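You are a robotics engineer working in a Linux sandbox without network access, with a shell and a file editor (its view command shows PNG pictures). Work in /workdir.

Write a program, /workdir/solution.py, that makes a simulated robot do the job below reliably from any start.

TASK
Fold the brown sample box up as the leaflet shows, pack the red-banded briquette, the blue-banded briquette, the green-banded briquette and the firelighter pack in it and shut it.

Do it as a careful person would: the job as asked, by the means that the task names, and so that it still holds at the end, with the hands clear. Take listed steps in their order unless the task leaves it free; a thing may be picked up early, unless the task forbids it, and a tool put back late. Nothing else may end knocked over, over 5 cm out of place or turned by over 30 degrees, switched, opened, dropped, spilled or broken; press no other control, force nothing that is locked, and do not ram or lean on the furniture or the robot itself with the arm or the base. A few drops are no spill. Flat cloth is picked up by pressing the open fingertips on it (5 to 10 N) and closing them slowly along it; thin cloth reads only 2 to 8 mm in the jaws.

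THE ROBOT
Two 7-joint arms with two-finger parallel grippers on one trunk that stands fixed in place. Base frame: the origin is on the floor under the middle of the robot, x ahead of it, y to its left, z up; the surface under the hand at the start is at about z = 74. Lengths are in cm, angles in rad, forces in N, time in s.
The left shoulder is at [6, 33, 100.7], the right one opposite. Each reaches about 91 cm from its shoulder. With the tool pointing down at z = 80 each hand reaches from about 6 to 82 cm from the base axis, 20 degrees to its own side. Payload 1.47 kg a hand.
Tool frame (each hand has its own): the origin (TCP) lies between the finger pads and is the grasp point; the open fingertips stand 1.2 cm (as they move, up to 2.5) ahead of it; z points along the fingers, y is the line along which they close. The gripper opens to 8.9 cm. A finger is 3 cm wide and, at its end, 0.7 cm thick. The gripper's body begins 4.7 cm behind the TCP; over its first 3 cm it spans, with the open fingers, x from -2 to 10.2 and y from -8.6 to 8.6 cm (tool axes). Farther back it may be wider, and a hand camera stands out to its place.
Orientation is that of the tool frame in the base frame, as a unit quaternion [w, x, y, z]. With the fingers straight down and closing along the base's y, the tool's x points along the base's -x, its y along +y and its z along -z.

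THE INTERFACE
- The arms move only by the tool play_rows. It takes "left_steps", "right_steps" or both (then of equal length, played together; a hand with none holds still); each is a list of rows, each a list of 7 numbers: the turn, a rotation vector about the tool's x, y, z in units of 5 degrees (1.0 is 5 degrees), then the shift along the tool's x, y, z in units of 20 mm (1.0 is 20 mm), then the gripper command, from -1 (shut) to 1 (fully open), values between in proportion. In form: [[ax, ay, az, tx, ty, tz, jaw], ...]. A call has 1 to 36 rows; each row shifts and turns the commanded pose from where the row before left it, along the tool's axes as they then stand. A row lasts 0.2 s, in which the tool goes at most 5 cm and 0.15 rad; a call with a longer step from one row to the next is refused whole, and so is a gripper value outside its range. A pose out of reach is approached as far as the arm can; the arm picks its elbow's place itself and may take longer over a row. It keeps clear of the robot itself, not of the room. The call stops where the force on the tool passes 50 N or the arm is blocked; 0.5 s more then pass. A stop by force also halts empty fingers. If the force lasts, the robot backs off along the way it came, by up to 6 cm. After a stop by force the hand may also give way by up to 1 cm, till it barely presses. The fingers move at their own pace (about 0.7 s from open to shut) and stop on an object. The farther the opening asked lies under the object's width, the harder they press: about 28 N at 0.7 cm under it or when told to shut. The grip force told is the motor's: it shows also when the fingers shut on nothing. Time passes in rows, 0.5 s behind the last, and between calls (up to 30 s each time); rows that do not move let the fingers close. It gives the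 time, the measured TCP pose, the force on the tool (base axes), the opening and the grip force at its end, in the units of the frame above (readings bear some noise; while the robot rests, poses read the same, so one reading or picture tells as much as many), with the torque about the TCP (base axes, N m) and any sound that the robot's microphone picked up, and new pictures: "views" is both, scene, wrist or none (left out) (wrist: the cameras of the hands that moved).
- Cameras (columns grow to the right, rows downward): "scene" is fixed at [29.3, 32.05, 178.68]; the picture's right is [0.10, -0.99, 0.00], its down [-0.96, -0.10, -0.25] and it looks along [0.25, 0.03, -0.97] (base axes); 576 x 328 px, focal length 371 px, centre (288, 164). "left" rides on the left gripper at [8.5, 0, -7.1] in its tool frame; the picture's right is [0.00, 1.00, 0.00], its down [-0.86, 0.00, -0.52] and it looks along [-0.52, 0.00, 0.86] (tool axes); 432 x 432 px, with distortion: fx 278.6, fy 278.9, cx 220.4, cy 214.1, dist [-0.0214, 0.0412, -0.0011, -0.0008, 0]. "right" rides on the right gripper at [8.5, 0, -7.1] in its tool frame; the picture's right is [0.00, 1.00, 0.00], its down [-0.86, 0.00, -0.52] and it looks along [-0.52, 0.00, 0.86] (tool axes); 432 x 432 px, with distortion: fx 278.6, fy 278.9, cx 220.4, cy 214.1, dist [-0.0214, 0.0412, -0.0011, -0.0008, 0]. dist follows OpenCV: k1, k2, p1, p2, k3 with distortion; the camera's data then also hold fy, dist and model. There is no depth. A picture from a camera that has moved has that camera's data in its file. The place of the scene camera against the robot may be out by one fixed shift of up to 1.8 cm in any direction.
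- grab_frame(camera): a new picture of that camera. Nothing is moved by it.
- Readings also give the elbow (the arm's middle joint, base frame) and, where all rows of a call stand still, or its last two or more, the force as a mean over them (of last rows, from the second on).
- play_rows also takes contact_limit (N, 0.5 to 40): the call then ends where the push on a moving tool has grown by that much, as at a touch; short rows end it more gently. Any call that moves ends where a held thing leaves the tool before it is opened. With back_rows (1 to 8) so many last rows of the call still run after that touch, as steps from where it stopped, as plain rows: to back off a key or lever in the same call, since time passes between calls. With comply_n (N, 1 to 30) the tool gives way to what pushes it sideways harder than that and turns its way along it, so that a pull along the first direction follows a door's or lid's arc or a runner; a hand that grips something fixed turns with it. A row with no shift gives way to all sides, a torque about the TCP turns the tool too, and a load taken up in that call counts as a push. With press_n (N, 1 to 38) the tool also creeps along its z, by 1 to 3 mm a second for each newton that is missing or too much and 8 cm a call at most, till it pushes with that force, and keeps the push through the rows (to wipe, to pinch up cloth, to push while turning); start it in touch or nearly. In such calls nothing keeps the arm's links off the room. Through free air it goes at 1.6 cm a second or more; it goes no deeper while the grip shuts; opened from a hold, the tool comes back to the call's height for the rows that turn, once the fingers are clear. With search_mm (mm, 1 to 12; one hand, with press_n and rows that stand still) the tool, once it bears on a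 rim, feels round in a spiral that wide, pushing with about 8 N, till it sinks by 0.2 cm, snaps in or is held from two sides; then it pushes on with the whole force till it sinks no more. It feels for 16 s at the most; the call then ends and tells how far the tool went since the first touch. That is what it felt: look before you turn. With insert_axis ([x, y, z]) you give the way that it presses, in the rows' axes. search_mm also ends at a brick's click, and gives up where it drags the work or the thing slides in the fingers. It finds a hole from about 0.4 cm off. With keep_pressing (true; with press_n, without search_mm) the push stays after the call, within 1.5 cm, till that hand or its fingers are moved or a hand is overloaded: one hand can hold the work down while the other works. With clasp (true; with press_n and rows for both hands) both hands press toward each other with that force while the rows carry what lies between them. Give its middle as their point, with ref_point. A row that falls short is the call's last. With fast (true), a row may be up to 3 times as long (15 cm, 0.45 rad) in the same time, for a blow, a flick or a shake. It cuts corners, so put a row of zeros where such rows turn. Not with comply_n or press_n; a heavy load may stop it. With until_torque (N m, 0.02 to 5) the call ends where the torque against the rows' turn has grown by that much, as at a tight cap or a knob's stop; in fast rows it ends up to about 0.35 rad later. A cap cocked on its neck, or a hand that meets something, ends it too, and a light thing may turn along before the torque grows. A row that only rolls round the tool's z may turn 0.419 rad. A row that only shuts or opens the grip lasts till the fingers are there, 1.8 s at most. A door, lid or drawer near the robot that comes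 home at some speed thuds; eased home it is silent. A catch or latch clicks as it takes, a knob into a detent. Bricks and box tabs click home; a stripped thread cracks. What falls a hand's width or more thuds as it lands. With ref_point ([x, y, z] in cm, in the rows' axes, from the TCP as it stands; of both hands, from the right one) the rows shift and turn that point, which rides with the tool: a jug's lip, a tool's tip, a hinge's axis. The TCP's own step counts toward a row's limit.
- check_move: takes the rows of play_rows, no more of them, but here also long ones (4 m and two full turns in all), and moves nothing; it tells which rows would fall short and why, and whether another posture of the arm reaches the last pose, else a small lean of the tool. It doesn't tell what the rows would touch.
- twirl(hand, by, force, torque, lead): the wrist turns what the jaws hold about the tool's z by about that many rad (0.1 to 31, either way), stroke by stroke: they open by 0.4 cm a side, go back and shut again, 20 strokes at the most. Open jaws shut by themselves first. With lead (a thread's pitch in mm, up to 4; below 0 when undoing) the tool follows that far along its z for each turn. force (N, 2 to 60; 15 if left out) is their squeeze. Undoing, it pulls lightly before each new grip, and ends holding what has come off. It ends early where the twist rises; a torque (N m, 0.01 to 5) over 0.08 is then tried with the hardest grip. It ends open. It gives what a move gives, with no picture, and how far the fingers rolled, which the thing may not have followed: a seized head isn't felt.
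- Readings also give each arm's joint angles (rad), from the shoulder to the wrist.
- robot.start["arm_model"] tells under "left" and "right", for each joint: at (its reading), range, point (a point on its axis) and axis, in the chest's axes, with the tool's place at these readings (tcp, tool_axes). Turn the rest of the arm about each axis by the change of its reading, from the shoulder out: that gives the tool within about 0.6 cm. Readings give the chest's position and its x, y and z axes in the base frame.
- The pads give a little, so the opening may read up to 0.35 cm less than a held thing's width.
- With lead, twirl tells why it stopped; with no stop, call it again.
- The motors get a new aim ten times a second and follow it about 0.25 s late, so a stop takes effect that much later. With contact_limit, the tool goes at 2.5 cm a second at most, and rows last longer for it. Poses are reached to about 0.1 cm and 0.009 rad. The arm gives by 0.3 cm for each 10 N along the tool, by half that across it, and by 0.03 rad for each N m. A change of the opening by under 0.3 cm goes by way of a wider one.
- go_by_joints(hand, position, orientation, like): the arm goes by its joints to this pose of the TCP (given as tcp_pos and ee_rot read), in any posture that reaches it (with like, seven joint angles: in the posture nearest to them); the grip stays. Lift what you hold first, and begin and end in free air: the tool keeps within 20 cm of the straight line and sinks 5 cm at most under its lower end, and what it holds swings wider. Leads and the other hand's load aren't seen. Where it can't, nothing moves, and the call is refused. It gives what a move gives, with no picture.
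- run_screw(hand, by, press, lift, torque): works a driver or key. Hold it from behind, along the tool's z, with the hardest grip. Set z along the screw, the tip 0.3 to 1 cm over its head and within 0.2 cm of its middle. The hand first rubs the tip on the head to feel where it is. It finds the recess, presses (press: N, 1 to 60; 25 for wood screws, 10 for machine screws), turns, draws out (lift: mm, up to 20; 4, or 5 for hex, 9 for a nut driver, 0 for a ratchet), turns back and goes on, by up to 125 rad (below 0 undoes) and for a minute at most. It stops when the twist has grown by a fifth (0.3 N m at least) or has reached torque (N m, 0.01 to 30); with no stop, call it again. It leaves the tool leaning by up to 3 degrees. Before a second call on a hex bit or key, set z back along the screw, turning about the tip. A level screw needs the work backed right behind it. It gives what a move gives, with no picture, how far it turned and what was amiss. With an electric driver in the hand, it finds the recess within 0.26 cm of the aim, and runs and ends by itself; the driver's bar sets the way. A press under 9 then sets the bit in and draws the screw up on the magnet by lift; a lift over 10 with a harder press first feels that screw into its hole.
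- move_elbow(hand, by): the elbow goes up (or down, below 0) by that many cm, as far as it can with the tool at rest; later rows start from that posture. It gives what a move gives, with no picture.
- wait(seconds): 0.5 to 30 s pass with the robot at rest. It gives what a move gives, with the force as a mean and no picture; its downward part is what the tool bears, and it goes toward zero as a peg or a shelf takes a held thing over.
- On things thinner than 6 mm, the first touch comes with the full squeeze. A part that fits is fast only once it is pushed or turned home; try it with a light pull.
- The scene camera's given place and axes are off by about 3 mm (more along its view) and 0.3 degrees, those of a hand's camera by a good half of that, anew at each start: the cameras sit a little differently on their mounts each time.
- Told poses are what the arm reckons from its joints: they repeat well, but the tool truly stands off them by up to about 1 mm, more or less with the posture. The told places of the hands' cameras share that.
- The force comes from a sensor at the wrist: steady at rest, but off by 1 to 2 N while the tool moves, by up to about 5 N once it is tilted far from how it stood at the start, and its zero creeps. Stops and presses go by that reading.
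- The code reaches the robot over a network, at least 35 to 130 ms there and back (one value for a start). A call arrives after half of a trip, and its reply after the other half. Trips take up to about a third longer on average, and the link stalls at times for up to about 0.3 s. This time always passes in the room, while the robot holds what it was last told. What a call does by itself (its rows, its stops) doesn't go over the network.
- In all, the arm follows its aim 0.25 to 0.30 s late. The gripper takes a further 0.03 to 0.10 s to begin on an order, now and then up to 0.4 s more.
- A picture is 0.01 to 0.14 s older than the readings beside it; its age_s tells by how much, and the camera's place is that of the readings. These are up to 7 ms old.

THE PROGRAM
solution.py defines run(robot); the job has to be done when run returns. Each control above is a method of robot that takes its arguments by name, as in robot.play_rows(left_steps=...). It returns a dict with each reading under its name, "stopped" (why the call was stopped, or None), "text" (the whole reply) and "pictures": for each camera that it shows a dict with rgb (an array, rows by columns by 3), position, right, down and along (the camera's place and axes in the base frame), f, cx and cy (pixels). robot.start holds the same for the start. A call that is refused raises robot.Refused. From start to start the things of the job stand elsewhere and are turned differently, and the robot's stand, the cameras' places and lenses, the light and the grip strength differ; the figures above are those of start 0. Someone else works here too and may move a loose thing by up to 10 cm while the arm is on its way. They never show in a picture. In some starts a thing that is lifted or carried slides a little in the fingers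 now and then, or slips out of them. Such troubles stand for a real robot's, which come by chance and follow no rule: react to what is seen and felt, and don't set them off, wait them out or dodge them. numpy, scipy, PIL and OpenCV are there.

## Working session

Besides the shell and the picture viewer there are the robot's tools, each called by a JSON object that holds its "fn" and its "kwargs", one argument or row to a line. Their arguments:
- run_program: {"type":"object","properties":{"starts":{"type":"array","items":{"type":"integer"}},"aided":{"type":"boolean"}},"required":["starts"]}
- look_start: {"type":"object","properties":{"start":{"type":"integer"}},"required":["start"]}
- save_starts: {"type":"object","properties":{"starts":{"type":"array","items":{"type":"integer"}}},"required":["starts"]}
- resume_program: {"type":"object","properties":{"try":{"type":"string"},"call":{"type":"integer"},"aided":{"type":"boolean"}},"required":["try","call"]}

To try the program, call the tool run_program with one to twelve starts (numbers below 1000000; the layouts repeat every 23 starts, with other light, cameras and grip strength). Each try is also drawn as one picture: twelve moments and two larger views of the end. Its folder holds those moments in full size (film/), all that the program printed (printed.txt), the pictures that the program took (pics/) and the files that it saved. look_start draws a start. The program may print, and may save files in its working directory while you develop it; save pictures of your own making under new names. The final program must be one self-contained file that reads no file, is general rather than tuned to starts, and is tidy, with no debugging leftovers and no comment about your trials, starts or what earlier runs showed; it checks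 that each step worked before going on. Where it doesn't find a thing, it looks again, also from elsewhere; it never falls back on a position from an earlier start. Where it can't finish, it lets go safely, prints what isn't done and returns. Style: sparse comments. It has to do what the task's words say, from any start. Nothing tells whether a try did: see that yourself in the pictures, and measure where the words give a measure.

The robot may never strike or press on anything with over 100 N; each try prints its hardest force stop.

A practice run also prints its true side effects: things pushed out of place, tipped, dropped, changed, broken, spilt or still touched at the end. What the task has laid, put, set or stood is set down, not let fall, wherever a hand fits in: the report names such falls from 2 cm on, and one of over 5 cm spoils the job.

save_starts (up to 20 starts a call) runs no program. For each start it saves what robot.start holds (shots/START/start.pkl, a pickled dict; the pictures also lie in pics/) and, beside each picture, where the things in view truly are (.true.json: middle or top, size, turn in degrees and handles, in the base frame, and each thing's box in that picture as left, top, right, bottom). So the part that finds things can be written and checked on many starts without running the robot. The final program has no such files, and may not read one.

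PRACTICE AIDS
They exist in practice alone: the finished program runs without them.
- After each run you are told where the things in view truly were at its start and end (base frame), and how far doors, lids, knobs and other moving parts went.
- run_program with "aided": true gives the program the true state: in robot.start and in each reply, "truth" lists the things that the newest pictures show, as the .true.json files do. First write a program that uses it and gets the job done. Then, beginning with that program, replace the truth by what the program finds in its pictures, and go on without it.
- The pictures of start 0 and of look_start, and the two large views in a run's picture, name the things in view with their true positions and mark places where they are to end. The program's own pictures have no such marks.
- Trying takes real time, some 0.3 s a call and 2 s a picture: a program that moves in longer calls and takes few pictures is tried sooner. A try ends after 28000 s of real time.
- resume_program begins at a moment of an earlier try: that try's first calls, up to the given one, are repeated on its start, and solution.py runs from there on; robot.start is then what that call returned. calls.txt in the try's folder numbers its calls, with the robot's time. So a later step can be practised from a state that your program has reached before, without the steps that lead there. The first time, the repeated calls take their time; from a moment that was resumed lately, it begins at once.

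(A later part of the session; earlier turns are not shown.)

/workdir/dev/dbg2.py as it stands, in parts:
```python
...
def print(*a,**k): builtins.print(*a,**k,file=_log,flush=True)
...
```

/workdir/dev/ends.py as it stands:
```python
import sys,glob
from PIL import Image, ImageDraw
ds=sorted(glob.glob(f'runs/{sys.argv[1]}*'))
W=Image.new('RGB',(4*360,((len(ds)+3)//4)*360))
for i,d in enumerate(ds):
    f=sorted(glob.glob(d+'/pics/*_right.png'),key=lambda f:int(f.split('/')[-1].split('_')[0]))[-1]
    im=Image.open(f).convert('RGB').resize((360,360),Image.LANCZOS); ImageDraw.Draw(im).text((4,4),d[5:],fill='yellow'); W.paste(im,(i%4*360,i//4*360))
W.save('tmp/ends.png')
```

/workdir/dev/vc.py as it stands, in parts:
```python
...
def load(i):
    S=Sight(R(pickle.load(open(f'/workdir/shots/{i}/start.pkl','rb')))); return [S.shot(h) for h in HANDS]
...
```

```bash
cd /workdir; grep -n -i "stop" runs/063_start2016/calls.txt | cut -c1-160 | head -40; tail -3 runs/063_start2016/calls.txt; cat dev/lastpics.py; ls runs/063_start2016; python3 dev/ends.py 063
```

```text
581 1061.5 s grab_frame
582 1062.8 s play_rows
583 1066.1 s play_rows
import sys,glob,json
from PIL import Image, ImageDraw
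d=glob.glob(f'runs/{sys.argv[1]}*')[0]; a,b=int(sys.argv[2]),int(sys.argv[3])
fs=[f for f in sorted(glob.glob(d+'/pics/*.png')) if a<=int(f.split('/')[-1].split('_')[0])<=b and 'scene' not in f][:int(sys.argv[4]) if len(sys.argv)>4 else 12]
W=Image.new('RGB',(4*340,((len(fs)+3)//4)*340))
for i,f in enumerate(fs):
    im=Image.open(f).convert('RGB').resize((340,340),Image.LANCZOS); j=json.load(open(f[:-3]+'json')); ImageDraw.Draw(im).text((4,4),f.split('/')[-1]+str(j['position']),fill='yellow'); W.paste(im,(i%4*340,i//4*340))
W.save('tmp/last.png')
calls.txt
film
film.png
pics
printed.txt
solution.py
```

View /workdir/runs/063_start2016/film.png

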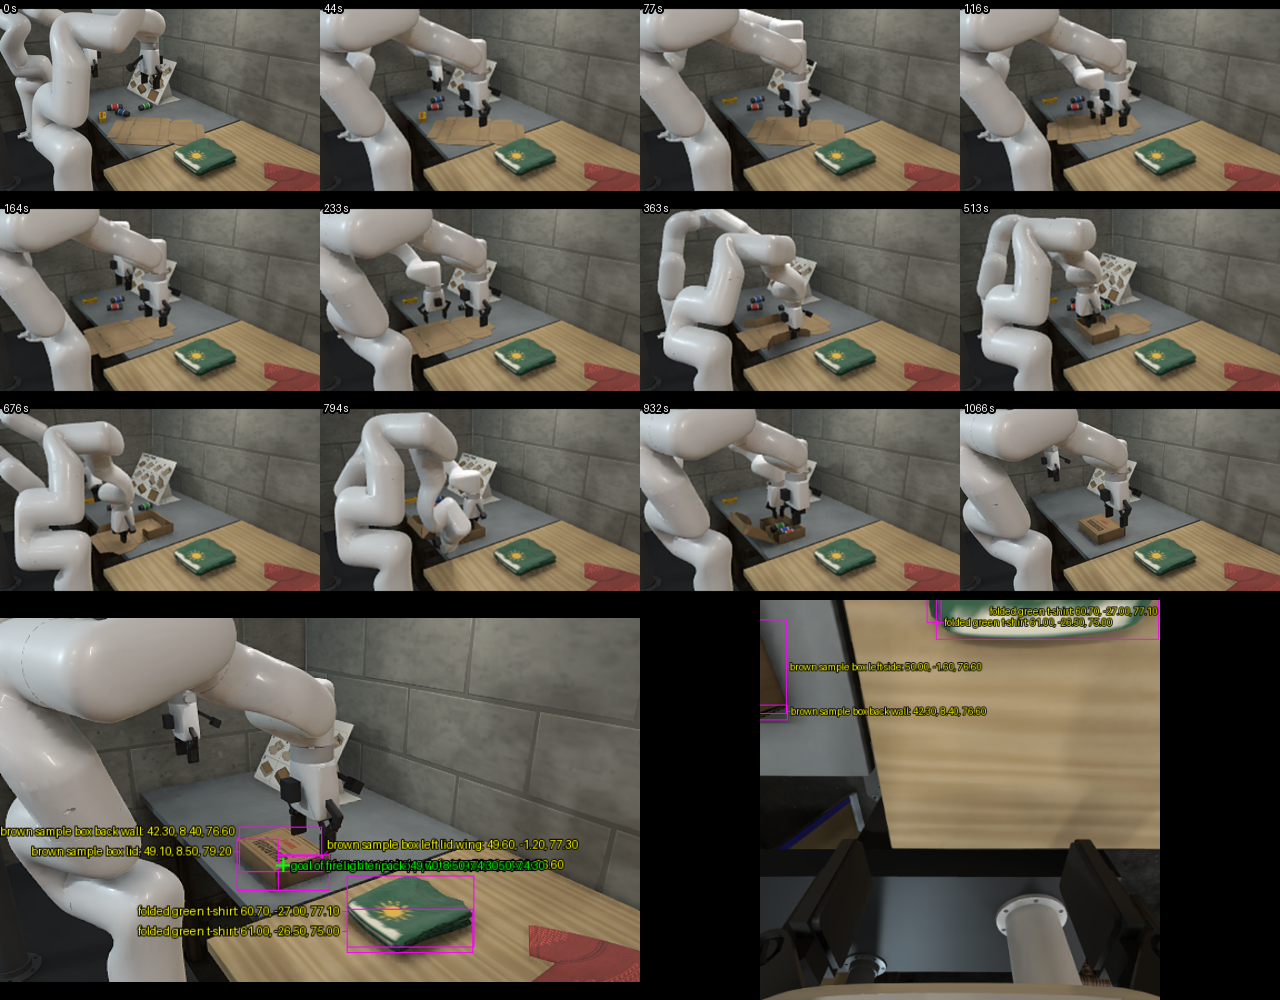

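```bash
cd /workdir && cat > dev/seq.py <<'EOF'
import sys,glob,json
for r in sys.argv[1:]:
    out=[]
    for f in sorted(glob.glob(f'runs/{r}/pics/*.json'),key=lambda f:int(f.split('/')[-1].split('_')[0]))[3:]:
        j=json.load(open(f)); n=f.split('/')[-1][:-5].split('_'); p=j['position']
        out.append(f"{n[0]}{n[1][0]}({p[0]:.0f},{p[1]:.0f},{p[2]-74:.0f})")
    print(r,' '.join(out))
EOF
python3 dev/seq.py 063_start2016 063_start2017
```

```text
063_start2016 002l(31,45,31) 004r(40,-2,36) 011l(55,25,21) 031l(42,42,21) 054l(65,6,33) 071l(55,17,33) 086l(47,15,33) 101l(53,15,33) 117l(51,11,33) 130l(51,11,33) 135l(42,20,31) 138l(49,7,31) 142l(34,7,31) 148r(33,13,31) 151r(47,18,31) 155r(45,4,31) 167r(48,-5,30) 180r(48,-3,30) 195l(48,27,30) 207l(48,26,30) 214r(49,6,30) 226l(58,24,30) 237l(58,23,30) 240l(58,23,30) 251l(58,23,30) 259l(58,15,30) 269r(58,-4,30) 280r(58,-4,30) 283r(58,-4,30) 294r(58,-4,30) 297r(54,-2,30) 316r(56,-2,30) 327r(58,-4,30) 337r(58,-4,30) 340r(56,-2,30) 352l(58,24,30) 362l(58,24,30) 368l(58,10,30) 380r(50,-7,30) 391r(56,-7,30) 404l(49,25,30) 416l(48,23,30) 429r(50,-7,30) 440r(48,-5,30) 443r(51,-7,30) 454r(47,-7,30) 461l(62,10,30) 473r(44,-8,30) 485r(51,-8,30) 493l(58,39,21) 509l(60,9,31) 514l(66,54,21) 529l(60,8,31) 541l(60,8,31) 545l(75,28,21) 560l(60,8,31) 572l(60,8,31) 576l(50,63,21) 587l(54,8,34) 591l(50,63,21) 595l(55,65,21) 610l(60,8,31) 613l(60,8,31) 638r(50,-14,24)
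063_start2017 002l(28,46,41) 004r(38,2,41) 023l(59,11,33) 037l(51,10,33) 053l(51,11,33) 058l(43,19,31) 062l(49,6,31) 066l(34,6,31) 072r(33,13,31) 076r(47,17,31) 079r(45,3,31) 094r(48,-5,30) 108r(48,-4,30) 123l(48,27,30) 136l(49,25,30) 143r(49,5,30) 156l(58,23,30) 167l(58,23,30) 170l(58,23,30) 182l(58,24,30) 190l(58,16,30) 200r(58,-4,30) 211r(58,-4,30) 214r(58,-4,30) 225r(58,-4,30) 228r(54,-2,30) 248r(56,-3,30) 259r(58,-5,30) 269r(58,-5,30) 272r(57,-3,30) 284l(59,23,30) 294l(59,24,30) 300l(59,10,30) 312r(50,-7,30) 324r(55,-6,30) 338l(49,26,30) 352l(47,24,30) 363r(49,-6,30) 374r(47,-4,30) 377r(50,-6,30) 389r(46,-6,30) 396l(62,11,30) 409r(44,-8,30) 420r(50,-8,30) 429l(52,37,21) 444l(60,8,31) 449l(63,48,21) 464l(60,8,31) 477l(60,8,31) 482l(45,57,21) 498l(60,8,31) 510l(60,8,31) 514l(73,35,21) 531l(60,8,31) 534l(60,8,31) 559r(50,-14,24)
```

```bash
cd /workdir && python3 dev/lastpics.py 063_start2016 576 610 4
```

```text
(no output)
```

View /workdir/tmp/last.png

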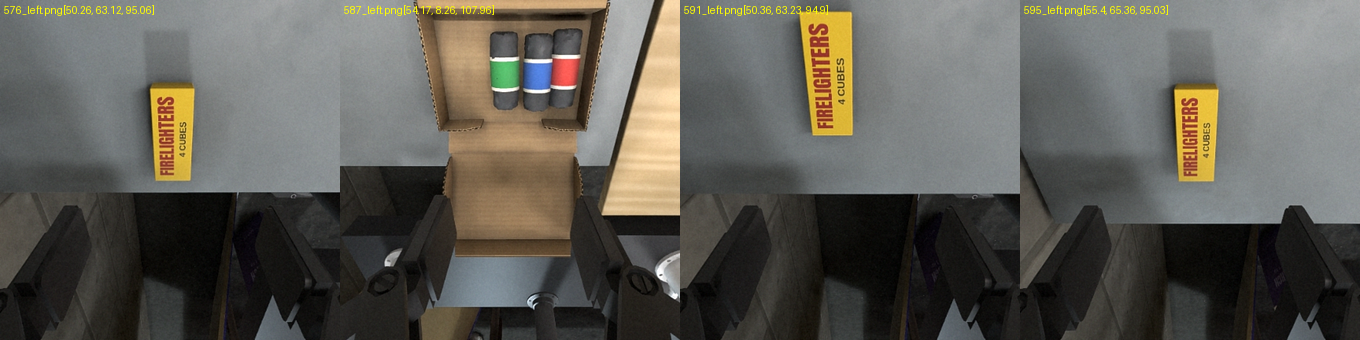

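{"fn": "run_program", "kwargs": {
  "starts": [4000,4001,4002,4003,4004,4005,4006,4007,4008,4009,4010,4011]
}}

```text
start 4000: the program ran to its end; ended at 1044 s after 580 calls; force stops 0; side effects: none; picture: runs/064_start4000/film.png
truly, at the start (base frame, cm): brown sample box middle [52.7, 6.5, 74.1], turned -59.0 degrees; red-banded briquette middle [55.1, 32.8, 75.7], turned 43.0 degrees; brown sample box inside top [52.8, 6.6, 74.3], turned -59.0 degrees; blue-banded briquette middle [44.8, 40.4, 75.7], turned -90.0 degrees; green-banded briquette middle [37.4, 31.2, 75.7], turned 71.0 degrees; firelighter pack middle [61.6, 41.2, 75.3], turned -174.0 degrees; brown sample box front wall middle [44.2, 1.4, 74.1], turned to -0.0 degrees (shut 90.0, open 0.0); brown sample box wall top middle [41.8, 0.0, 74.1], turned to -0.0 degrees (shut 90.0, open 0.0); brown sample box inner wall middle [39.5, -1.5, 74.1], turned to -0.0 degrees (shut 90.0, open 0.0); brown sample box right front ear middle [50.6, -9.5, 74.1], turned to -0.0 degrees (shut 90.0, open 0.0); brown sample box right side middle [59.2, -4.3, 74.1], turned to 0.0 degrees (shut 90.0, open 0.0); brown sample box left front ear middle [37.6, 12.1, 74.1], turned to -0.0 degrees (shut 90.0, open 0.0); brown sample box left side middle [46.2, 17.3, 74.1], turned to 0.0 degrees (shut 90.0, open 0.0); brown sample box back wall middle [61.1, 11.6, 74.1], turned to -0.0 degrees (shut 90.0, open 0.0); brown sample box left back ear middle [54.6, 22.3, 74.1], turned to 0.0 degrees (shut 90.0, open 0.0); brown sample box right back ear middle [67.6, 0.8, 74.1], turned to 0.0 degrees (shut 90.0, open 0.0)
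truly, at the end (base frame, cm): brown sample box middle [49.5, 8.6, 74.1], turned 90.0 degrees; red-banded briquette middle [49.7, 1.9, 76.1], turned 1.0 degrees; brown sample box inside top [49.4, 8.6, 74.3], turned 90.0 degrees; blue-banded briquette middle [49.3, 5.7, 76.1], turned -179.0 degrees; green-banded briquette middle [49.1, 9.4, 76.1], turned 0.0 degrees; firelighter pack middle [49.6, 14.9, 75.6], turned -180.0 degrees; folded green t-shirt middle [60.7, -27.0, 77.1], turned -89.0 degrees; brown sample box left lid wing middle [49.2, -1.1, 77.3], turned to 89.6 degrees (shut 90.0, open 0.0); brown sample box left side middle [49.6, -1.6, 76.6], turned to 89.6 degrees (shut 90.0, open 0.0); brown sample box left back ear middle [42.5, 1.2, 76.6], turned to 89.8 degrees (shut 90.0, open 0.0); folded green t-shirt middle [61.0, -26.5, 75.0], turned -91.0 degrees; brown sample box right lid wing middle [49.1, 18.3, 77.3], turned to 90.7 degrees (shut 90.0, open 0.0); brown sample box right side middle [49.5, 18.8, 76.6], turned to 89.6 degrees (shut 90.0, open 0.0); brown sample box right back ear middle [42.4, 16.0, 76.6], turned to 89.8 degrees (shut 90.0, open 0.0); brown sample box lid middle [48.8, 8.6, 79.2], turned to 91.4 degrees (shut 90.0, open 0.0); brown sample box back wall middle [42.0, 8.6, 76.6], turned to 87.4 degrees (shut 90.0, open 0.0)
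truly, parts that move: brown sample box front wall turns from 90 (shut) to 0 (open) degrees: -0 at the start, -0.3 to 90.6 on the way, 89.4 at the end; brown sample box wall top turns from 90 (shut) to 0 (open) degrees: -0 at the start, -0 to 97.7 on the way, 86.9 at the end; brown sample box inner wall turns from 90 (shut) to 0 (open) degrees: -0 at the start, -0 to 108.8 on the way, 92.2 at the end; brown sample box right front ear turns from 90 (shut) to 0 (open) degrees: -0 at the start, -78.3 to 145.6 on the way, 89.6 at the end; brown sample box right side turns from 90 (shut) to 0 (open) degrees: 0 at the start, 0 to 161 on the way, 89.6 at the end; brown sample box left front ear turns from 90 (shut) to 0 (open) degrees: -0 at the start, -78.9 to 143.7 on the way, 89.6 at the end; brown sample box left side turns from 90 (shut) to 0 (open) degrees: 0 at the start, 0 to 161.5 on the way, 89.6 at the end; brown sample box back wall turns from 90 (shut) to 0 (open) degrees: -0 at the start, -0.1 to 87.4 on the way, 87.4 at the end

start 4001: the program ran to its end; ended at 951 s after 510 calls; force stops 0; side effects: none; picture: runs/064_start4001/film.png
truly, at the start (base frame, cm): brown sample box middle [52.7, 20.4, 74.1], turned -100.0 degrees; red-banded briquette middle [44.3, 49.5, 75.7], turned -73.0 degrees; brown sample box inside top [52.9, 20.3, 74.3], turned -100.0 degrees; blue-banded briquette middle [54.1, 54.0, 75.7], turned -64.0 degrees; green-banded briquette middle [57.1, 41.8, 75.7], turned -2.0 degrees; firelighter pack middle [67.5, 42.1, 75.3], turned 82.0 degrees; brown sample box right side middle [50.6, 7.9, 74.1], turned to 0.0 degrees (shut 90.0, open 0.0); brown sample box right front ear middle [40.7, 9.7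, 74.1], turned to -0.0 degrees (shut 90.0, open 0.0); brown sample box right back ear middle [60.2, 6.2, 74.1], turned to 0.0 degrees (shut 90.0, open 0.0); brown sample box front wall middle [43.0, 22.1, 74.1], turned to -0.0 degrees (shut 90.0, open 0.0); brown sample box wall top middle [40.3, 22.5, 74.1], turned to -0.0 degrees (shut 90.0, open 0.0); brown sample box inner wall middle [37.6, 23.0, 74.1], turned to -0.0 degrees (shut 90.0, open 0.0); brown sample box back wall middle [62.5, 18.6, 74.1], turned to -0.0 degrees (shut 90.0, open 0.0); brown sample box right lid wing middle [70.0, 5.6, 74.1], turned to 0.0 degrees (shut 90.0, open 0.0); folded green t-shirt middle [60.7, -17.0, 77.1], turned -89.0 degrees; brown sample box left front ear middle [45.1, 34.5, 74.1], turned to -0.0 degrees (shut 90.0, open 0.0)
truly, at the end (base frame, cm): brown sample box middle [49.4, 18.6, 74.1], turned 90.0 degrees; red-banded briquette middle [49.7, 12.4, 76.0], turned 180.0 degrees; brown sample box inside top [49.2, 18.6, 74.3], turned 90.0 degrees; blue-banded briquette middle [49.2, 15.8, 76.0], turned 0.0 degrees; green-banded briquette middle [49.3, 19.4, 76.1], turned 0.0 degrees; firelighter pack middle [49.6, 24.9, 75.6], turned 0.0 degrees; folded green t-shirt middle [60.7, -17.0, 77.1], turned -89.0 degrees; brown sample box left lid wing middle [49.0, 9.0, 77.3], turned to 90.9 degrees (shut 90.0, open 0.0); brown sample box left side middle [49.4, 8.5, 76.6], turned to 89.5 degrees (shut 90.0, open 0.0); brown sample box left back ear middle [42.3, 11.2, 76.6], turned to 90.0 degrees (shut 90.0, open 0.0); folded green t-shirt middle [61.0, -16.6, 75.0], turned -91.0 degrees; brown sample box right lid wing middle [49.0, 28.3, 77.3], turned to 91.3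 degrees (shut 90.0, open 0.0); brown sample box right side middle [49.4, 28.8, 76.6], turned to 89.6 degrees (shut 90.0, open 0.0); brown sample box right back ear middle [42.3, 26.1, 76.6], turned to 90.1 degrees (shut 90.0, open 0.0); brown sample box lid middle [48.7, 18.6, 79.2], turned to 91.4 degrees (shut 90.0, open 0.0); brown sample box back wall middle [41.9, 18.6, 76.6], turned to 87.4 degrees (shut 90.0, open 0.0)
truly, parts that move: brown sample box right side turns from 90 (shut) to 0 (open) degrees: 0 at the start, 0 to 160.8 on the way, 89.6 at the end; brown sample box right front ear turns from 90 (shut) to 0 (open) degrees: -0 at the start, -77.7 to 147.6 on the way, 89.6 at the end; brown sample box right back ear turns from 90 (shut) to 0 (open) degrees: 0 at the start, -77.6 to 169.9 on the way, 90.1 at the end; brown sample box front wall turns from 90 (shut) to 0 (open) degrees: -0 at the start, -0.2 to 90.6 on the way, 89.4 at the end; brown sample box wall top turns from 90 (shut) to 0 (open) degrees: -0 at the start, -0 to 97.6 on the way, 85.9 at the end; brown sample box inner wall turns from 90 (shut) to 0 (open) degrees: -0 at the start, -0 to 108.4 on the way, 93.2 at the end; brown sample box back wall turns from 90 (shut) to 0 (open) degrees: -0 at the start, -0.1 to 87.4 on the way, 87.4 at the end; brown sample box right lid wing turns from 90 (shut) to 0 (open) degrees: 0 at the start, 0 to 167.6 on the way, 91.3 at the end

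start 4002: the program ran to its end; ended at 934 s after 529 calls; force stops 0; side effects: none; picture: runs/064_start4002/film.png
truly, at the start (base frame, cm): brown sample box middle [54.4, 17.6, 74.1], turned -95.0 degrees; red-banded briquette middle [46.5, 36.4, 75.7], turned -24.0 degrees; brown sample box inside top [54.5, 17.6, 74.3], turned -95.0 degrees; blue-banded briquette middle [53.5, 46.5, 75.7], turned -35.0 degrees; green-banded briquette middle [66.4, 36.1, 75.7], turned -9.0 degrees; firelighter pack middle [70.2, 46.2, 75.3], turned -40.0 degrees; brown sample box right front ear middle [43.3, 6.0, 74.1], turned to -0.0 degrees (shut 90.0, open 0.0); brown sample box right side middle [53.2, 5.1, 74.1], turned to 0.0 degrees (shut 90.0, open 0.0); brown sample box front wall middle [44.5, 18.5, 74.1], turned to -0.0 degrees (shut 90.0, open 0.0); brown sample box wall top middle [41.8, 18.8, 74.1], turned to -0.0 degrees (shut 90.0, open 0.0); brown sample box inner wall middle [39.0, 19.0, 74.1], turned to -0.0 degrees (shut 90.0, open 0.0); brown sample box right back ear middle [63.0, 4.2, 74.1], turned to 0.0 degrees (shut 90.0, open 0.0); brown sample box back wall middle [64.2, 16.7, 74.1], turned to -0.0 degrees (shut 90.0, open 0.0); brown sample box left front ear middle [45.5, 31.1, 74.1], turned to -0.0 degrees (shut 90.0, open 0.0); brown sample box right lid wing middle [72.8, 4.4, 74.1], turned to 0.0 degrees (shut 90.0, open 0.0); brown sample box left side middle [55.5, 30.2, 74.1], turned to 0.0 degrees (shut 90.0, open 0.0)
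truly, at the end (base frame, cm): brown sample box middle [49.7, 13.6, 74.1], turned 90.0 degrees; red-banded briquette middle [49.6, 6.6, 76.0], turned 1.0 degrees; brown sample box inside top [49.5, 13.6, 74.3], turned 90.0 degrees; blue-banded briquette middle [49.7, 10.1, 76.0], turned 1.0 degrees; green-banded briquette middle [49.8, 13.6, 76.1], turned 1.0 degrees; firelighter pack middle [49.7, 19.3, 75.6], turned 1.0 degrees; brown sample box left lid wing middle [49.4, 3.9, 77.3], turned to 89.3 degrees (shut 90.0, open 0.0); brown sample box left side middle [49.7, 3.4, 76.6], turned to 89.6 degrees (shut 90.0, open 0.0); folded green t-shirt middle [65.7, -22.0, 77.1], turned -89.0 degrees; brown sample box left back ear middle [42.6, 6.1, 76.6], turned to 89.8 degrees (shut 90.0, open 0.0); folded green t-shirt middle [66.0, -21.6, 75.0], turned -91.0 degrees; brown sample box right lid wing middle [49.2, 23.3, 77.3], turned to 90.0 degrees (shut 90.0, open 0.0); brown sample box right side middle [49.6, 23.7, 76.6], turned to 89.6 degrees (shut 90.0, open 0.0); brown sample box lid middle [48.9, 13.6, 79.2], turned to 91.5 degrees (shut 90.0, open 0.0); brown sample box right back ear middle [42.5, 20.9, 76.6], turned to 89.7 degrees (shut 90.0, open 0.0); brown sample box back wall middle [42.1, 13.5, 76.6], turned to 87.4 degrees (shut 90.0, open 0.0)
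truly, parts that move: brown sample box right front ear turns from 90 (shut) to 0 (open) degrees: -0 at the start, -77.3 to 147.7 on the way, 89.6 at the end; brown sample box right side turns from 90 (shut) to 0 (open) degrees: 0 at the start, 0 to 160.6 on the way, 89.6 at the end; brown sample box front wall turns from 90 (shut) to 0 (open) degrees: -0 at the start, -0.3 to 90.6 on the way, 89.4 at the end; brown sample box wall top turns from 90 (shut) to 0 (open) degrees: -0 at the start, -0 to 97.5 on the way, 85.5 at the end; brown sample box inner wall turns from 90 (shut) to 0 (open) degrees: -0 at the start, -0 to 107.7 on the way, 93.7 at the end; brown sample box right back ear turns from 90 (shut) to 0 (open) degrees: 0 at the start, -77.2 to 168.2 on the way, 89.7 at the end; brown sample box back wall turns from 90 (shut) to 0 (open) degrees: -0 at the start, -0.1 to 87.4 on the way, 87.4 at the end; brown sample box left front ear turns from 90 (shut) to 0 (open) degrees: -0 at the start, -78.9 to 147.3 on the way, 89.6 at the end

start 4003: the program ran to its end; ended at 869 s after 483 calls; force stops 0; side effects: none; picture: runs/064_start4003/film.png
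truly, at the start (base frame, cm): brown sample box middle [43.4, 14.3, 74.1], turned -88.0 degrees; red-banded briquette middle [45.7, 33.5, 75.7], turned -168.0 degrees; brown sample box inside top [43.6, 14.3, 74.3], turned -88.0 degrees; blue-banded briquette middle [41.9, 40.3, 75.7], turned 3.0 degrees; green-banded briquette middle [55.8, 43.3, 75.7], turned -123.0 degrees; firelighter pack middle [69.2, 38.3, 75.3], turned -142.0 degrees; brown sample box right side middle [44.0, 1.7, 74.1], turned to 0.0 degrees (shut 90.0, open 0.0); brown sample box right back ear middle [53.8, 2.1, 74.1], turned to 0.0 degrees (shut 90.0, open 0.0); brown sample box right front ear middle [34.0, 1.3, 74.1], turned to -0.0 degrees (shut 90.0, open 0.0); brown sample box back wall middle [53.3, 14.7, 74.1], turned to -0.0 degrees (shut 90.0, open 0.0); brown sample box right lid wing middle [63.4, 3.6, 74.1], turned to 0.0 degrees (shut 90.0, open 0.0); brown sample box front wall middle [33.6, 13.9, 74.1], turned to -0.0 degrees (shut 90.0, open 0.0); brown sample box wall top middle [30.8, 13.8, 74.1], turned to -0.0 degrees (shut 90.0, open 0.0); brown sample box lid middle [62.6, 15.1, 74.1], turned to -0.0 degrees (shut 90.0, open 0.0); brown sample box inner wall middle [28.0, 13.7, 74.1], turned to -0.0 degrees (shut 90.0, open 0.0); brown sample box left side middle [42.9, 26.9, 74.1], turned to 0.0 degrees (shut 90.0, open 0.0)
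truly, at the end (base frame, cm): brown sample box middle [49.8, 8.9, 74.1], turned 90.0 degrees; red-banded briquette middle [49.8, 1.9, 76.1], turned -180.0 degrees; brown sample box inside top [49.7, 8.9, 74.3], turned 90.0 degrees; blue-banded briquette middle [49.6, 5.5, 76.1], turned 0.0 degrees; green-banded briquette middle [49.8, 9.6, 76.1], turned -180.0 degrees; firelighter pack middle [49.9, 15.1, 75.6], turned 180.0 degrees; folded green t-shirt middle [60.7, -27.0, 77.1], turned -89.0 degrees; brown sample box left lid wing middle [49.5, -0.8, 77.3], turned to 90.5 degrees (shut 90.0, open 0.0); brown sample box left side middle [49.9, -1.3, 76.6], turned to 89.5 degrees (shut 90.0, open 0.0); brown sample box left back ear middle [42.8, 1.4, 76.6], turned to 89.7 degrees (shut 90.0, open 0.0); folded green t-shirt middle [61.0, -26.5, 75.0], turned -91.0 degrees; brown sample box right lid wing middle [49.4, 18.5, 77.3], turned to 91.1 degrees (shut 90.0, open 0.0); brown sample box right side middle [49.8, 19.0, 76.6], turned to 89.5 degrees (shut 90.0, open 0.0); brown sample box right back ear middle [42.7, 16.3, 76.6], turned to 89.6 degrees (shut 90.0, open 0.0); brown sample box lid middle [49.1, 8.9, 79.2], turned to 91.5 degrees (shut 90.0, open 0.0); brown sample box back wall middle [42.3, 8.8, 76.6], turned to 87.3 degrees (shut 90.0, open 0.0)
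truly, parts that move: brown sample box right side turns from 90 (shut) to 0 (open) degrees: 0 at the start, 0 to 161.2 on the way, 89.5 at the end; brown sample box right back ear turns from 90 (shut) to 0 (open) degrees: 0 at the start, -78.9 to 167.4 on the way, 89.6 at the end; brown sample box right front ear turns from 90 (shut) to 0 (open) degrees: -0 at the start, -78.8 to 143.6 on the way, 89.6 at the end; brown sample box back wall turns from 90 (shut) to 0 (open) degrees: -0 at the start, -0 to 87.3 on the way, 87.3 at the end; brown sample box right lid wing turns from 90 (shut) to 0 (open) degrees: 0 at the start, 0 to 168.2 on the way, 91.1 at the end; brown sample box front wall turns from 90 (shut) to 0 (open) degrees: -0 at the start, -0.4 to 90.6 on the way, 89.4 at the end; brown sample box wall top turns from 90 (shut) to 0 (open) degrees: -0 at the start, -0 to 96.6 on the way, 85.9 at the end; brown sample box lid turns from 90 (shut) to 0 (open) degrees: -0 at the start, -2.2 to 92.2 on the way, 91.5 at the end

start 4004: the program ran to its end; ended at 904 s after 503 calls; force stops 0; side effects: none; picture: runs/064_start4004/film.png
truly, at the start (base frame, cm): brown sample box middle [52.2, 15.7, 74.1], turned -70.0 degrees; red-banded briquette middle [39.8, 41.2, 75.7], turned -179.0 degrees; brown sample box inside top [52.4, 15.8, 74.3], turned -70.0 degrees; blue-banded briquette middle [51.2, 45.8, 75.7], turned -114.0 degrees; green-banded briquette middle [55.3, 37.3, 75.7], turned -2.0 degrees; firelighter pack middle [69.2, 44.4, 75.3], turned 160.0 degrees; brown sample box front wall middle [42.9, 12.3, 74.1], turned to -0.0 degrees (shut 90.0, open 0.0); brown sample box wall top middle [40.3, 11.4, 74.1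], turned to -0.0 degrees (shut 90.0, open 0.0); brown sample box inner wall middle [37.7, 10.4, 74.1], turned to -0.0 degrees (shut 90.0, open 0.0); brown sample box right front ear middle [47.1, 0.5, 74.1], turned to -0.0 degrees (shut 90.0, open 0.0); brown sample box right side middle [56.5, 3.9, 74.1], turned to 0.0 degrees (shut 90.0, open 0.0); brown sample box left front ear middle [38.5, 24.1, 74.1], turned to -0.0 degrees (shut 90.0, open 0.0); brown sample box left side middle [47.9, 27.6, 74.1], turned to 0.0 degrees (shut 90.0, open 0.0); brown sample box back wall middle [61.5, 19.1, 74.1], turned to -0.0 degrees (shut 90.0, open 0.0); brown sample box right back ear middle [65.8, 7.3, 74.1], turned to 0.0 degrees (shut 90.0, open 0.0); brown sample box left back ear middle [57.1, 30.9, 74.1], turned to 0.0 degrees (shut 90.0, open 0.0)
truly, at the end (base frame, cm): brown sample box middle [49.6, 13.9, 74.1], turned 91.0 degrees; red-banded briquette middle [49.6, 7.2, 76.0], turned -179.0 degrees; brown sample box inside top [49.4, 13.9, 74.3], turned 91.0 degrees; blue-banded briquette middle [49.5, 10.7, 76.0], turned -179.0 degrees; green-banded briquette middle [49.4, 14.3, 76.1], turned 1.0 degrees; firelighter pack middle [49.5, 19.5, 75.6], turned -179.0 degrees; folded green t-shirt middle [60.7, -22.0, 77.1], turned -89.0 degrees; brown sample box left lid wing middle [49.3, 4.2, 77.3], turned to 89.9 degrees (shut 90.0, open 0.0); brown sample box left side middle [49.7, 3.7, 76.6], turned to 89.6 degrees (shut 90.0, open 0.0); brown sample box left back ear middle [42.6, 6.4, 76.6], turned to 89.8 degrees (shut 90.0, open 0.0); folded green t-shirt middle [61.0, -21.6, 75.0], turned -91.0 degrees; brown sample box right lid wing middle [49.1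, 23.6, 77.3], turned to 90.1 degrees (shut 90.0, open 0.0); brown sample box right side middle [49.5, 24.0, 76.6], turned to 89.8 degrees (shut 90.0, open 0.0); brown sample box right back ear middle [42.4, 21.2, 76.6], turned to 89.8 degrees (shut 90.0, open 0.0); brown sample box lid middle [48.9, 13.9, 79.1], turned to 91.8 degrees (shut 90.0, open 0.0); brown sample box back wall middle [42.1, 13.8, 76.6], turned to 87.4 degrees (shut 90.0, open 0.0)
truly, parts that move: brown sample box front wall turns from 90 (shut) to 0 (open) degrees: -0 at the start, -0.1 to 90.5 on the way, 89.4 at the end; brown sample box wall top turns from 90 (shut) to 0 (open) degrees: -0 at the start, -0 to 96.7 on the way, 84.6 at the end; brown sample box inner wall turns from 90 (shut) to 0 (open) degrees: -0 at the start, -0 to 107.8 on the way, 94.6 at the end; brown sample box right front ear turns from 90 (shut) to 0 (open) degrees: -0 at the start, -78.7 to 143.1 on the way, 89.6 at the end; brown sample box right side turns from 90 (shut) to 0 (open) degrees: 0 at the start, 0 to 161.1 on the way, 89.8 at the end; brown sample box left front ear turns from 90 (shut) to 0 (open) degrees: -0 at the start, -78.9 to 147.4 on the way, 89.6 at the end; brown sample box left side turns from 90 (shut) to 0 (open) degrees: 0 at the start, 0 to 161.4 on the way, 89.6 at the end; brown sample box back wall turns from 90 (shut) to 0 (open) degrees: -0 at the start, -0.1 to 87.4 on the way, 87.4 at the end

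start 4005: the program ran to its end; ended at 1000 s after 535 calls; force stops 0; side effects: none; picture: runs/064_start4005/film.png
truly, at the start (base frame, cm): brown sample box middle [57.8, 9.8, 74.1], turned -63.0 degrees; red-banded briquette middle [66.0, 44.3, 75.7], turned -70.0 degrees; brown sample box inside top [58.0, 9.9, 74.3], turned -63.0 degrees; blue-banded briquette middle [48.4, 53.2, 75.7], turned -37.0 degrees; green-banded briquette middle [39.6, 32.9, 75.7], turned 89.0 degrees; firelighter pack middle [47.4, 31.0, 75.3], turned 115.0 degrees; brown sample box wall top middle [46.6, 4.0, 74.1], turned to -0.0 degrees (shut 90.0, open 0.0); brown sample box inner wall middle [44.1, 2.7, 74.1], turned to -0.0 degrees (shut 90.0, open 0.0); brown sample box front wall middle [49.0, 5.3, 74.1], turned to -0.0 degrees (shut 90.0, open 0.0); brown sample box right front ear middle [54.7, -6.0, 74.1], turned to -0.0 degrees (shut 90.0, open 0.0); brown sample box left front ear middle [43.1, 16.4, 74.1], turned to -0.0 degrees (shut 90.0, open 0.0); brown sample box right side middle [63.6, -1.4, 74.1], turned to 0.0 degrees (shut 90.0, open 0.0); brown sample box left side middle [52.0, 21.0, 74.1], turned to 0.0 degrees (shut 90.0, open 0.0); brown sample box back wall middle [66.6, 14.4, 74.1], turned to -0.0 degrees (shut 90.0, open 0.0); brown sample box right back ear middle [72.3, 3.2, 74.1], turned to 0.0 degrees (shut 90.0, open 0.0); brown sample box left back ear middle [60.7, 25.5, 74.1], turned to 0.0 degrees (shut 90.0, open 0.0)
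truly, at the end (base frame, cm): brown sample box middle [49.6, 8.2, 74.1], turned 91.0 degrees; red-banded briquette middle [49.6, 1.2, 76.1], turned 1.0 degrees; brown sample box inside top [49.5, 8.2, 74.3], turned 91.0 degrees; blue-banded briquette middle [49.5, 4.7, 76.1], turned 1.0 degrees; green-banded briquette middle [49.1, 9.0, 76.1], turned 1.0 degrees; firelighter pack middle [49.7, 14.3, 75.6], turned -180.0 degrees; folded green t-shirt middle [60.7, -27.0, 77.1], turned -89.0 degrees; brown sample box left lid wing middle [49.4, -1.5, 77.3], turned to 89.2 degrees (shut 90.0, open 0.0); brown sample box left side middle [49.7, -2.0, 76.6], turned to 89.7 degrees (shut 90.0, open 0.0); brown sample box left back ear middle [42.7, 0.7, 76.6], turned to 90.8 degrees (shut 90.0, open 0.0); folded green t-shirt middle [61.0, -26.6, 75.0], turned -91.0 degrees; brown sample box right lid wing middle [49.2, 17.9, 77.3], turned to 91.6 degrees (shut 90.0, open 0.0); brown sample box right side middle [49.5, 18.4, 76.6], turned to 89.7 degrees (shut 90.0, open 0.0); brown sample box lid middle [48.9, 8.2, 79.2], turned to 91.5 degrees (shut 90.0, open 0.0); brown sample box back wall middle [42.1, 8.1, 76.6], turned to 87.5 degrees (shut 90.0, open 0.0); brown sample box right back ear middle [42.5, 15.5, 76.6], turned to 90.9 degrees (shut 90.0, open 0.0)
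truly, parts that move: brown sample box wall top turns from 90 (shut) to 0 (open) degrees: -0 at the start, -0 to 97.2 on the way, 85.2 at the end; brown sample box inner wall turns from 90 (shut) to 0 (open) degrees: -0 at the start, -0 to 105.7 on the way, 94 at the end; brown sample box front wall turns from 90 (shut) to 0 (open) degrees: -0 at the start, -0.2 to 90.6 on the way, 89.4 at the end; brown sample box right front ear turns from 90 (shut) to 0 (open) degrees: -0 at the start, -78.7 to 148.1 on the way, 89.6 at the end; brown sample box left front ear turns from 90 (shut) to 0 (open) degrees: -0 at the start, -78.9 to 144.8 on the way, 89.6 at the end; brown sample box right side turns from 90 (shut) to 0 (open) degrees: 0 at the start, 0 to 161.1 on the way, 89.7 at the end; brown sample box left side turns from 90 (shut) to 0 (open) degrees: 0 at the start, 0 to 161.3 on the way, 89.7 at the end; brown sample box back wall turns from 90 (shut) to 0 (open) degrees: -0 at the start, -0.3 to 87.5 on the way, 87.5 at the end

start 4006: the program ran to its end; ended at 987 s after 541 calls; force stops 0; side effects: none; picture: runs/064_start4006/film.png
truly, at the start (base frame, cm): brown sample box middle [53.1, 6.2, 74.1], turned -108.0 degrees; red-banded briquette middle [47.2, 29.7, 75.7], turned -3.0 degrees; brown sample box inside top [53.2, 6.2, 74.3], turned -108.0 degrees; blue-banded briquette middle [40.9, 45.5, 75.7], turned 52.0 degrees; green-banded briquette middle [63.8, 30.6, 75.7], turned -13.0 degrees; firelighter pack middle [50.7, 43.2, 75.3], turned 96.0 degrees; brown sample box right side middle [49.2, -5.8, 74.1], turned to 0.0 degrees (shut 90.0, open 0.0); brown sample box right front ear middle [39.7, -2.8,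 74.1], turned to -0.0 degrees (shut 90.0, open 0.0); brown sample box front wall middle [43.6, 9.2, 74.1], turned to -0.0 degrees (shut 90.0, open 0.0); brown sample box wall top middle [41.0, 10.1, 74.1], turned to -0.0 degrees (shut 90.0, open 0.0); brown sample box inner wall middle [38.4, 10.9, 74.1], turned to 0.0 degrees (shut 90.0, open 0.0); brown sample box right back ear middle [58.6, -8.8, 74.1], turned to 0.0 degrees (shut 90.0, open 0.0); brown sample box back wall middle [62.5, 3.2, 74.1], turned to -0.0 degrees (shut 90.0, open 0.0); brown sample box left side middle [56.9, 18.2, 74.1], turned to 0.0 degrees (shut 90.0, open 0.0); brown sample box left front ear middle [47.4, 21.2, 74.1], turned to -0.0 degrees (shut 90.0, open 0.0); brown sample box right lid wing middle [68.2, -10.7, 74.1], turned to 0.0 degrees (shut 90.0, open 0.0)
truly, at the end (base frame, cm): brown sample box middle [49.8, 8.5, 74.1], turned 91.0 degrees; red-banded briquette middle [50.0, 1.6, 76.1], turned 1.0 degrees; brown sample box inside top [49.6, 8.5, 74.3], turned 91.0 degrees; blue-banded briquette middle [49.8, 5.7, 76.0], turned 1.0 degrees; green-banded briquette middle [49.7, 9.1, 76.0], turned 1.0 degrees; firelighter pack middle [50.1, 14.3, 75.6], turned 1.0 degrees; folded green t-shirt middle [60.7, -27.0, 77.1], turned -89.0 degrees; brown sample box left lid wing middle [49.5, -1.1, 77.3], turned to 91.1 degrees (shut 90.0, open 0.0); brown sample box left side middle [49.9, -1.6, 76.6], turned to 89.6 degrees (shut 90.0, open 0.0); brown sample box left back ear middle [42.8, 1.0, 76.6], turned to 89.7 degrees (shut 90.0, open 0.0); folded green t-shirt middle [61.0, -26.6, 75.0], turned -91.0 degrees; brown sample box right lid wing middle [49.3, 18.2,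 77.3], turned to 90.0 degrees (shut 90.0, open 0.0); brown sample box right side middle [49.6, 18.7, 76.6], turned to 89.5 degrees (shut 90.0, open 0.0); brown sample box right back ear middle [42.6, 15.9, 76.6], turned to 89.8 degrees (shut 90.0, open 0.0); brown sample box lid middle [49.0, 8.5, 79.2], turned to 91.5 degrees (shut 90.0, open 0.0); brown sample box back wall middle [42.2, 8.4, 76.6], turned to 87.4 degrees (shut 90.0, open 0.0)
truly, parts that move: brown sample box right side turns from 90 (shut) to 0 (open) degrees: 0 at the start, 0 to 161.1 on the way, 89.5 at the end; brown sample box right front ear turns from 90 (shut) to 0 (open) degrees: -0 at the start, -78.8 to 147 on the way, 89.6 at the end; brown sample box front wall turns from 90 (shut) to 0 (open) degrees: -0 at the start, -0.2 to 90.6 on the way, 89.4 at the end; brown sample box wall top turns from 90 (shut) to 0 (open) degrees: -0 at the start, -0 to 97.6 on the way, 86.3 at the end; brown sample box inner wall turns from 90 (shut) to 0 (open) degrees: 0 at the start, 0 to 107.8 on the way, 92.8 at the end; brown sample box right back ear turns from 90 (shut) to 0 (open) degrees: 0 at the start, -78.8 to 167.6 on the way, 89.8 at the end; brown sample box back wall turns from 90 (shut) to 0 (open) degrees: -0 at the start, -0.1 to 87.4 on the way, 87.4 at the end; brown sample box left side turns from 90 (shut) to 0 (open) degrees: 0 at the start, 0 to 161.5 on the way, 89.6 at the end

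start 4007: the program ran to its end; ended at 911 s after 502 calls; force stops 0; side effects: none; picture: runs/064_start4007/film.png
truly, at the start (base frame, cm): brown sample box middle [53.7, 6.8, 74.1], turned -96.0 degrees; red-banded briquette middle [41.2, 46.7, 75.7], turned 137.0 degrees; brown sample box inside top [53.8, 6.8, 74.3], turned -96.0 degrees; blue-banded briquette middle [70.8, 41.6, 75.7], turned -82.0 degrees; green-banded briquette middle [52.3, 36.7, 75.7], turned 144.0 degrees; firelighter pack middle [62.9, 47.1, 75.3], turned -75.0 degrees; brown sample box right front ear middle [42.5, -4.7, 74.1], turned to -0.0 degrees (shut 90.0, open 0.0); brown sample box front wall middle [43.8, 7.8, 74.1], turned to -0.0 degrees (shut 90.0, open 0.0); brown sample box wall top middle [41.1, 8.1, 74.1], turned to -0.0 degrees (shut 90.0, open 0.0); brown sample box right side middle [52.4, -5.7, 74.1], turned to 0.0 degrees (shut 90.0, open 0.0); brown sample box inner wall middle [38.3, 8.3, 74.1], turned to -0.0 degrees (shut 90.0, open 0.0); brown sample box right back ear middle [62.2, -6.7, 74.1], turned to 0.0 degrees (shut 90.0, open 0.0); brown sample box back wall middle [63.5, 5.8, 74.1], turned to -0.0 degrees (shut 90.0, open 0.0); brown sample box left front ear middle [45.0, 20.3, 74.1], turned to -0.0 degrees (shut 90.0, open 0.0); brown sample box left side middle [54.9, 19.4, 74.1], turned to 0.0 degrees (shut 90.0, open 0.0); brown sample box left back ear middle [64.7, 18.4, 74.1], turned to 0.0 degrees (shut 90.0, open 0.0)
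truly, at the end (base frame, cm): brown sample box middle [49.3, 8.5, 74.1], turned 91.0 degrees; red-banded briquette middle [49.4, 1.7, 76.1], turned -179.0 degrees; brown sample box inside top [49.1, 8.5, 74.3], turned 91.0 degrees; blue-banded briquette middle [49.1, 5.2, 76.1], turned 1.0 degrees; green-banded briquette middle [49.3, 9.5, 76.1], turned -179.0 degrees; firelighter pack middle [49.3, 14.7, 75.6], turned 1.0 degrees; folded green t-shirt middle [60.7, -27.0, 77.1], turned -89.0 degrees; brown sample box left lid wing middle [49.0, -1.3, 77.3], turned to 89.3 degrees (shut 90.0, open 0.0); brown sample box left side middle [49.4, -1.7, 76.6], turned to 89.6 degrees (shut 90.0, open 0.0); brown sample box left back ear middle [42.3, 0.9, 76.6], turned to 89.7 degrees (shut 90.0, open 0.0); folded green t-shirt middle [61.0, -26.6, 75.0], turned -91.0 degrees; brown sample box right lid wing middle [48.7, 18.1, 77.3], turned to 91.0 degrees (shut 90.0, open 0.0); brown sample box right side middle [49.1, 18.6, 76.6], turned to 89.6 degrees (shut 90.0, open 0.0); brown sample box right back ear middle [42.1, 15.8, 76.6], turned to 89.6 degrees (shut 90.0, open 0.0); brown sample box back wall middle [41.8, 8.4, 76.6], turned to 87.4 degrees (shut 90.0, open 0.0); brown sample box lid middle [48.6, 8.5, 79.1], turned to 91.8 degrees (shut 90.0, open 0.0)
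truly, parts that move: brown sample box right front ear turns from 90 (shut) to 0 (open) degrees: -0 at the start, -78.4 to 147.2 on the way, 89.6 at the end; brown sample box front wall turns from 90 (shut) to 0 (open) degrees: -0 at the start, -0.2 to 90.5 on the way, 89.4 at the end; brown sample box wall top turns from 90 (shut) to 0 (open) degrees: -0 at the start, -0 to 97.6 on the way, 84.4 at the end; brown sample box right side turns from 90 (shut) to 0 (open) degrees: 0 at the start, 0 to 161 on the way, 89.6 at the end; brown sample box inner wall turns from 90 (shut) to 0 (open) degrees: -0 at the start, -0 to 107.3 on the way, 94.7 at the end; brown sample box right back ear turns from 90 (shut) to 0 (open) degrees: 0 at the start, -78.4 to 168.7 on the way, 89.6 at the end; brown sample box back wall turns from 90 (shut) to 0 (open) degrees: -0 at the start, -0.1 to 87.4 on the way, 87.4 at the end; brown sample box left front ear turns from 90 (shut) to 0 (open) degrees: -0 at the start, -78.9 to 143.3 on the way, 89.6 at the end

start 4008: the program ran to its end; ended at 1061 s after 594 calls; force stops 0; side effects: none; picture: runs/064_start4008/film.png
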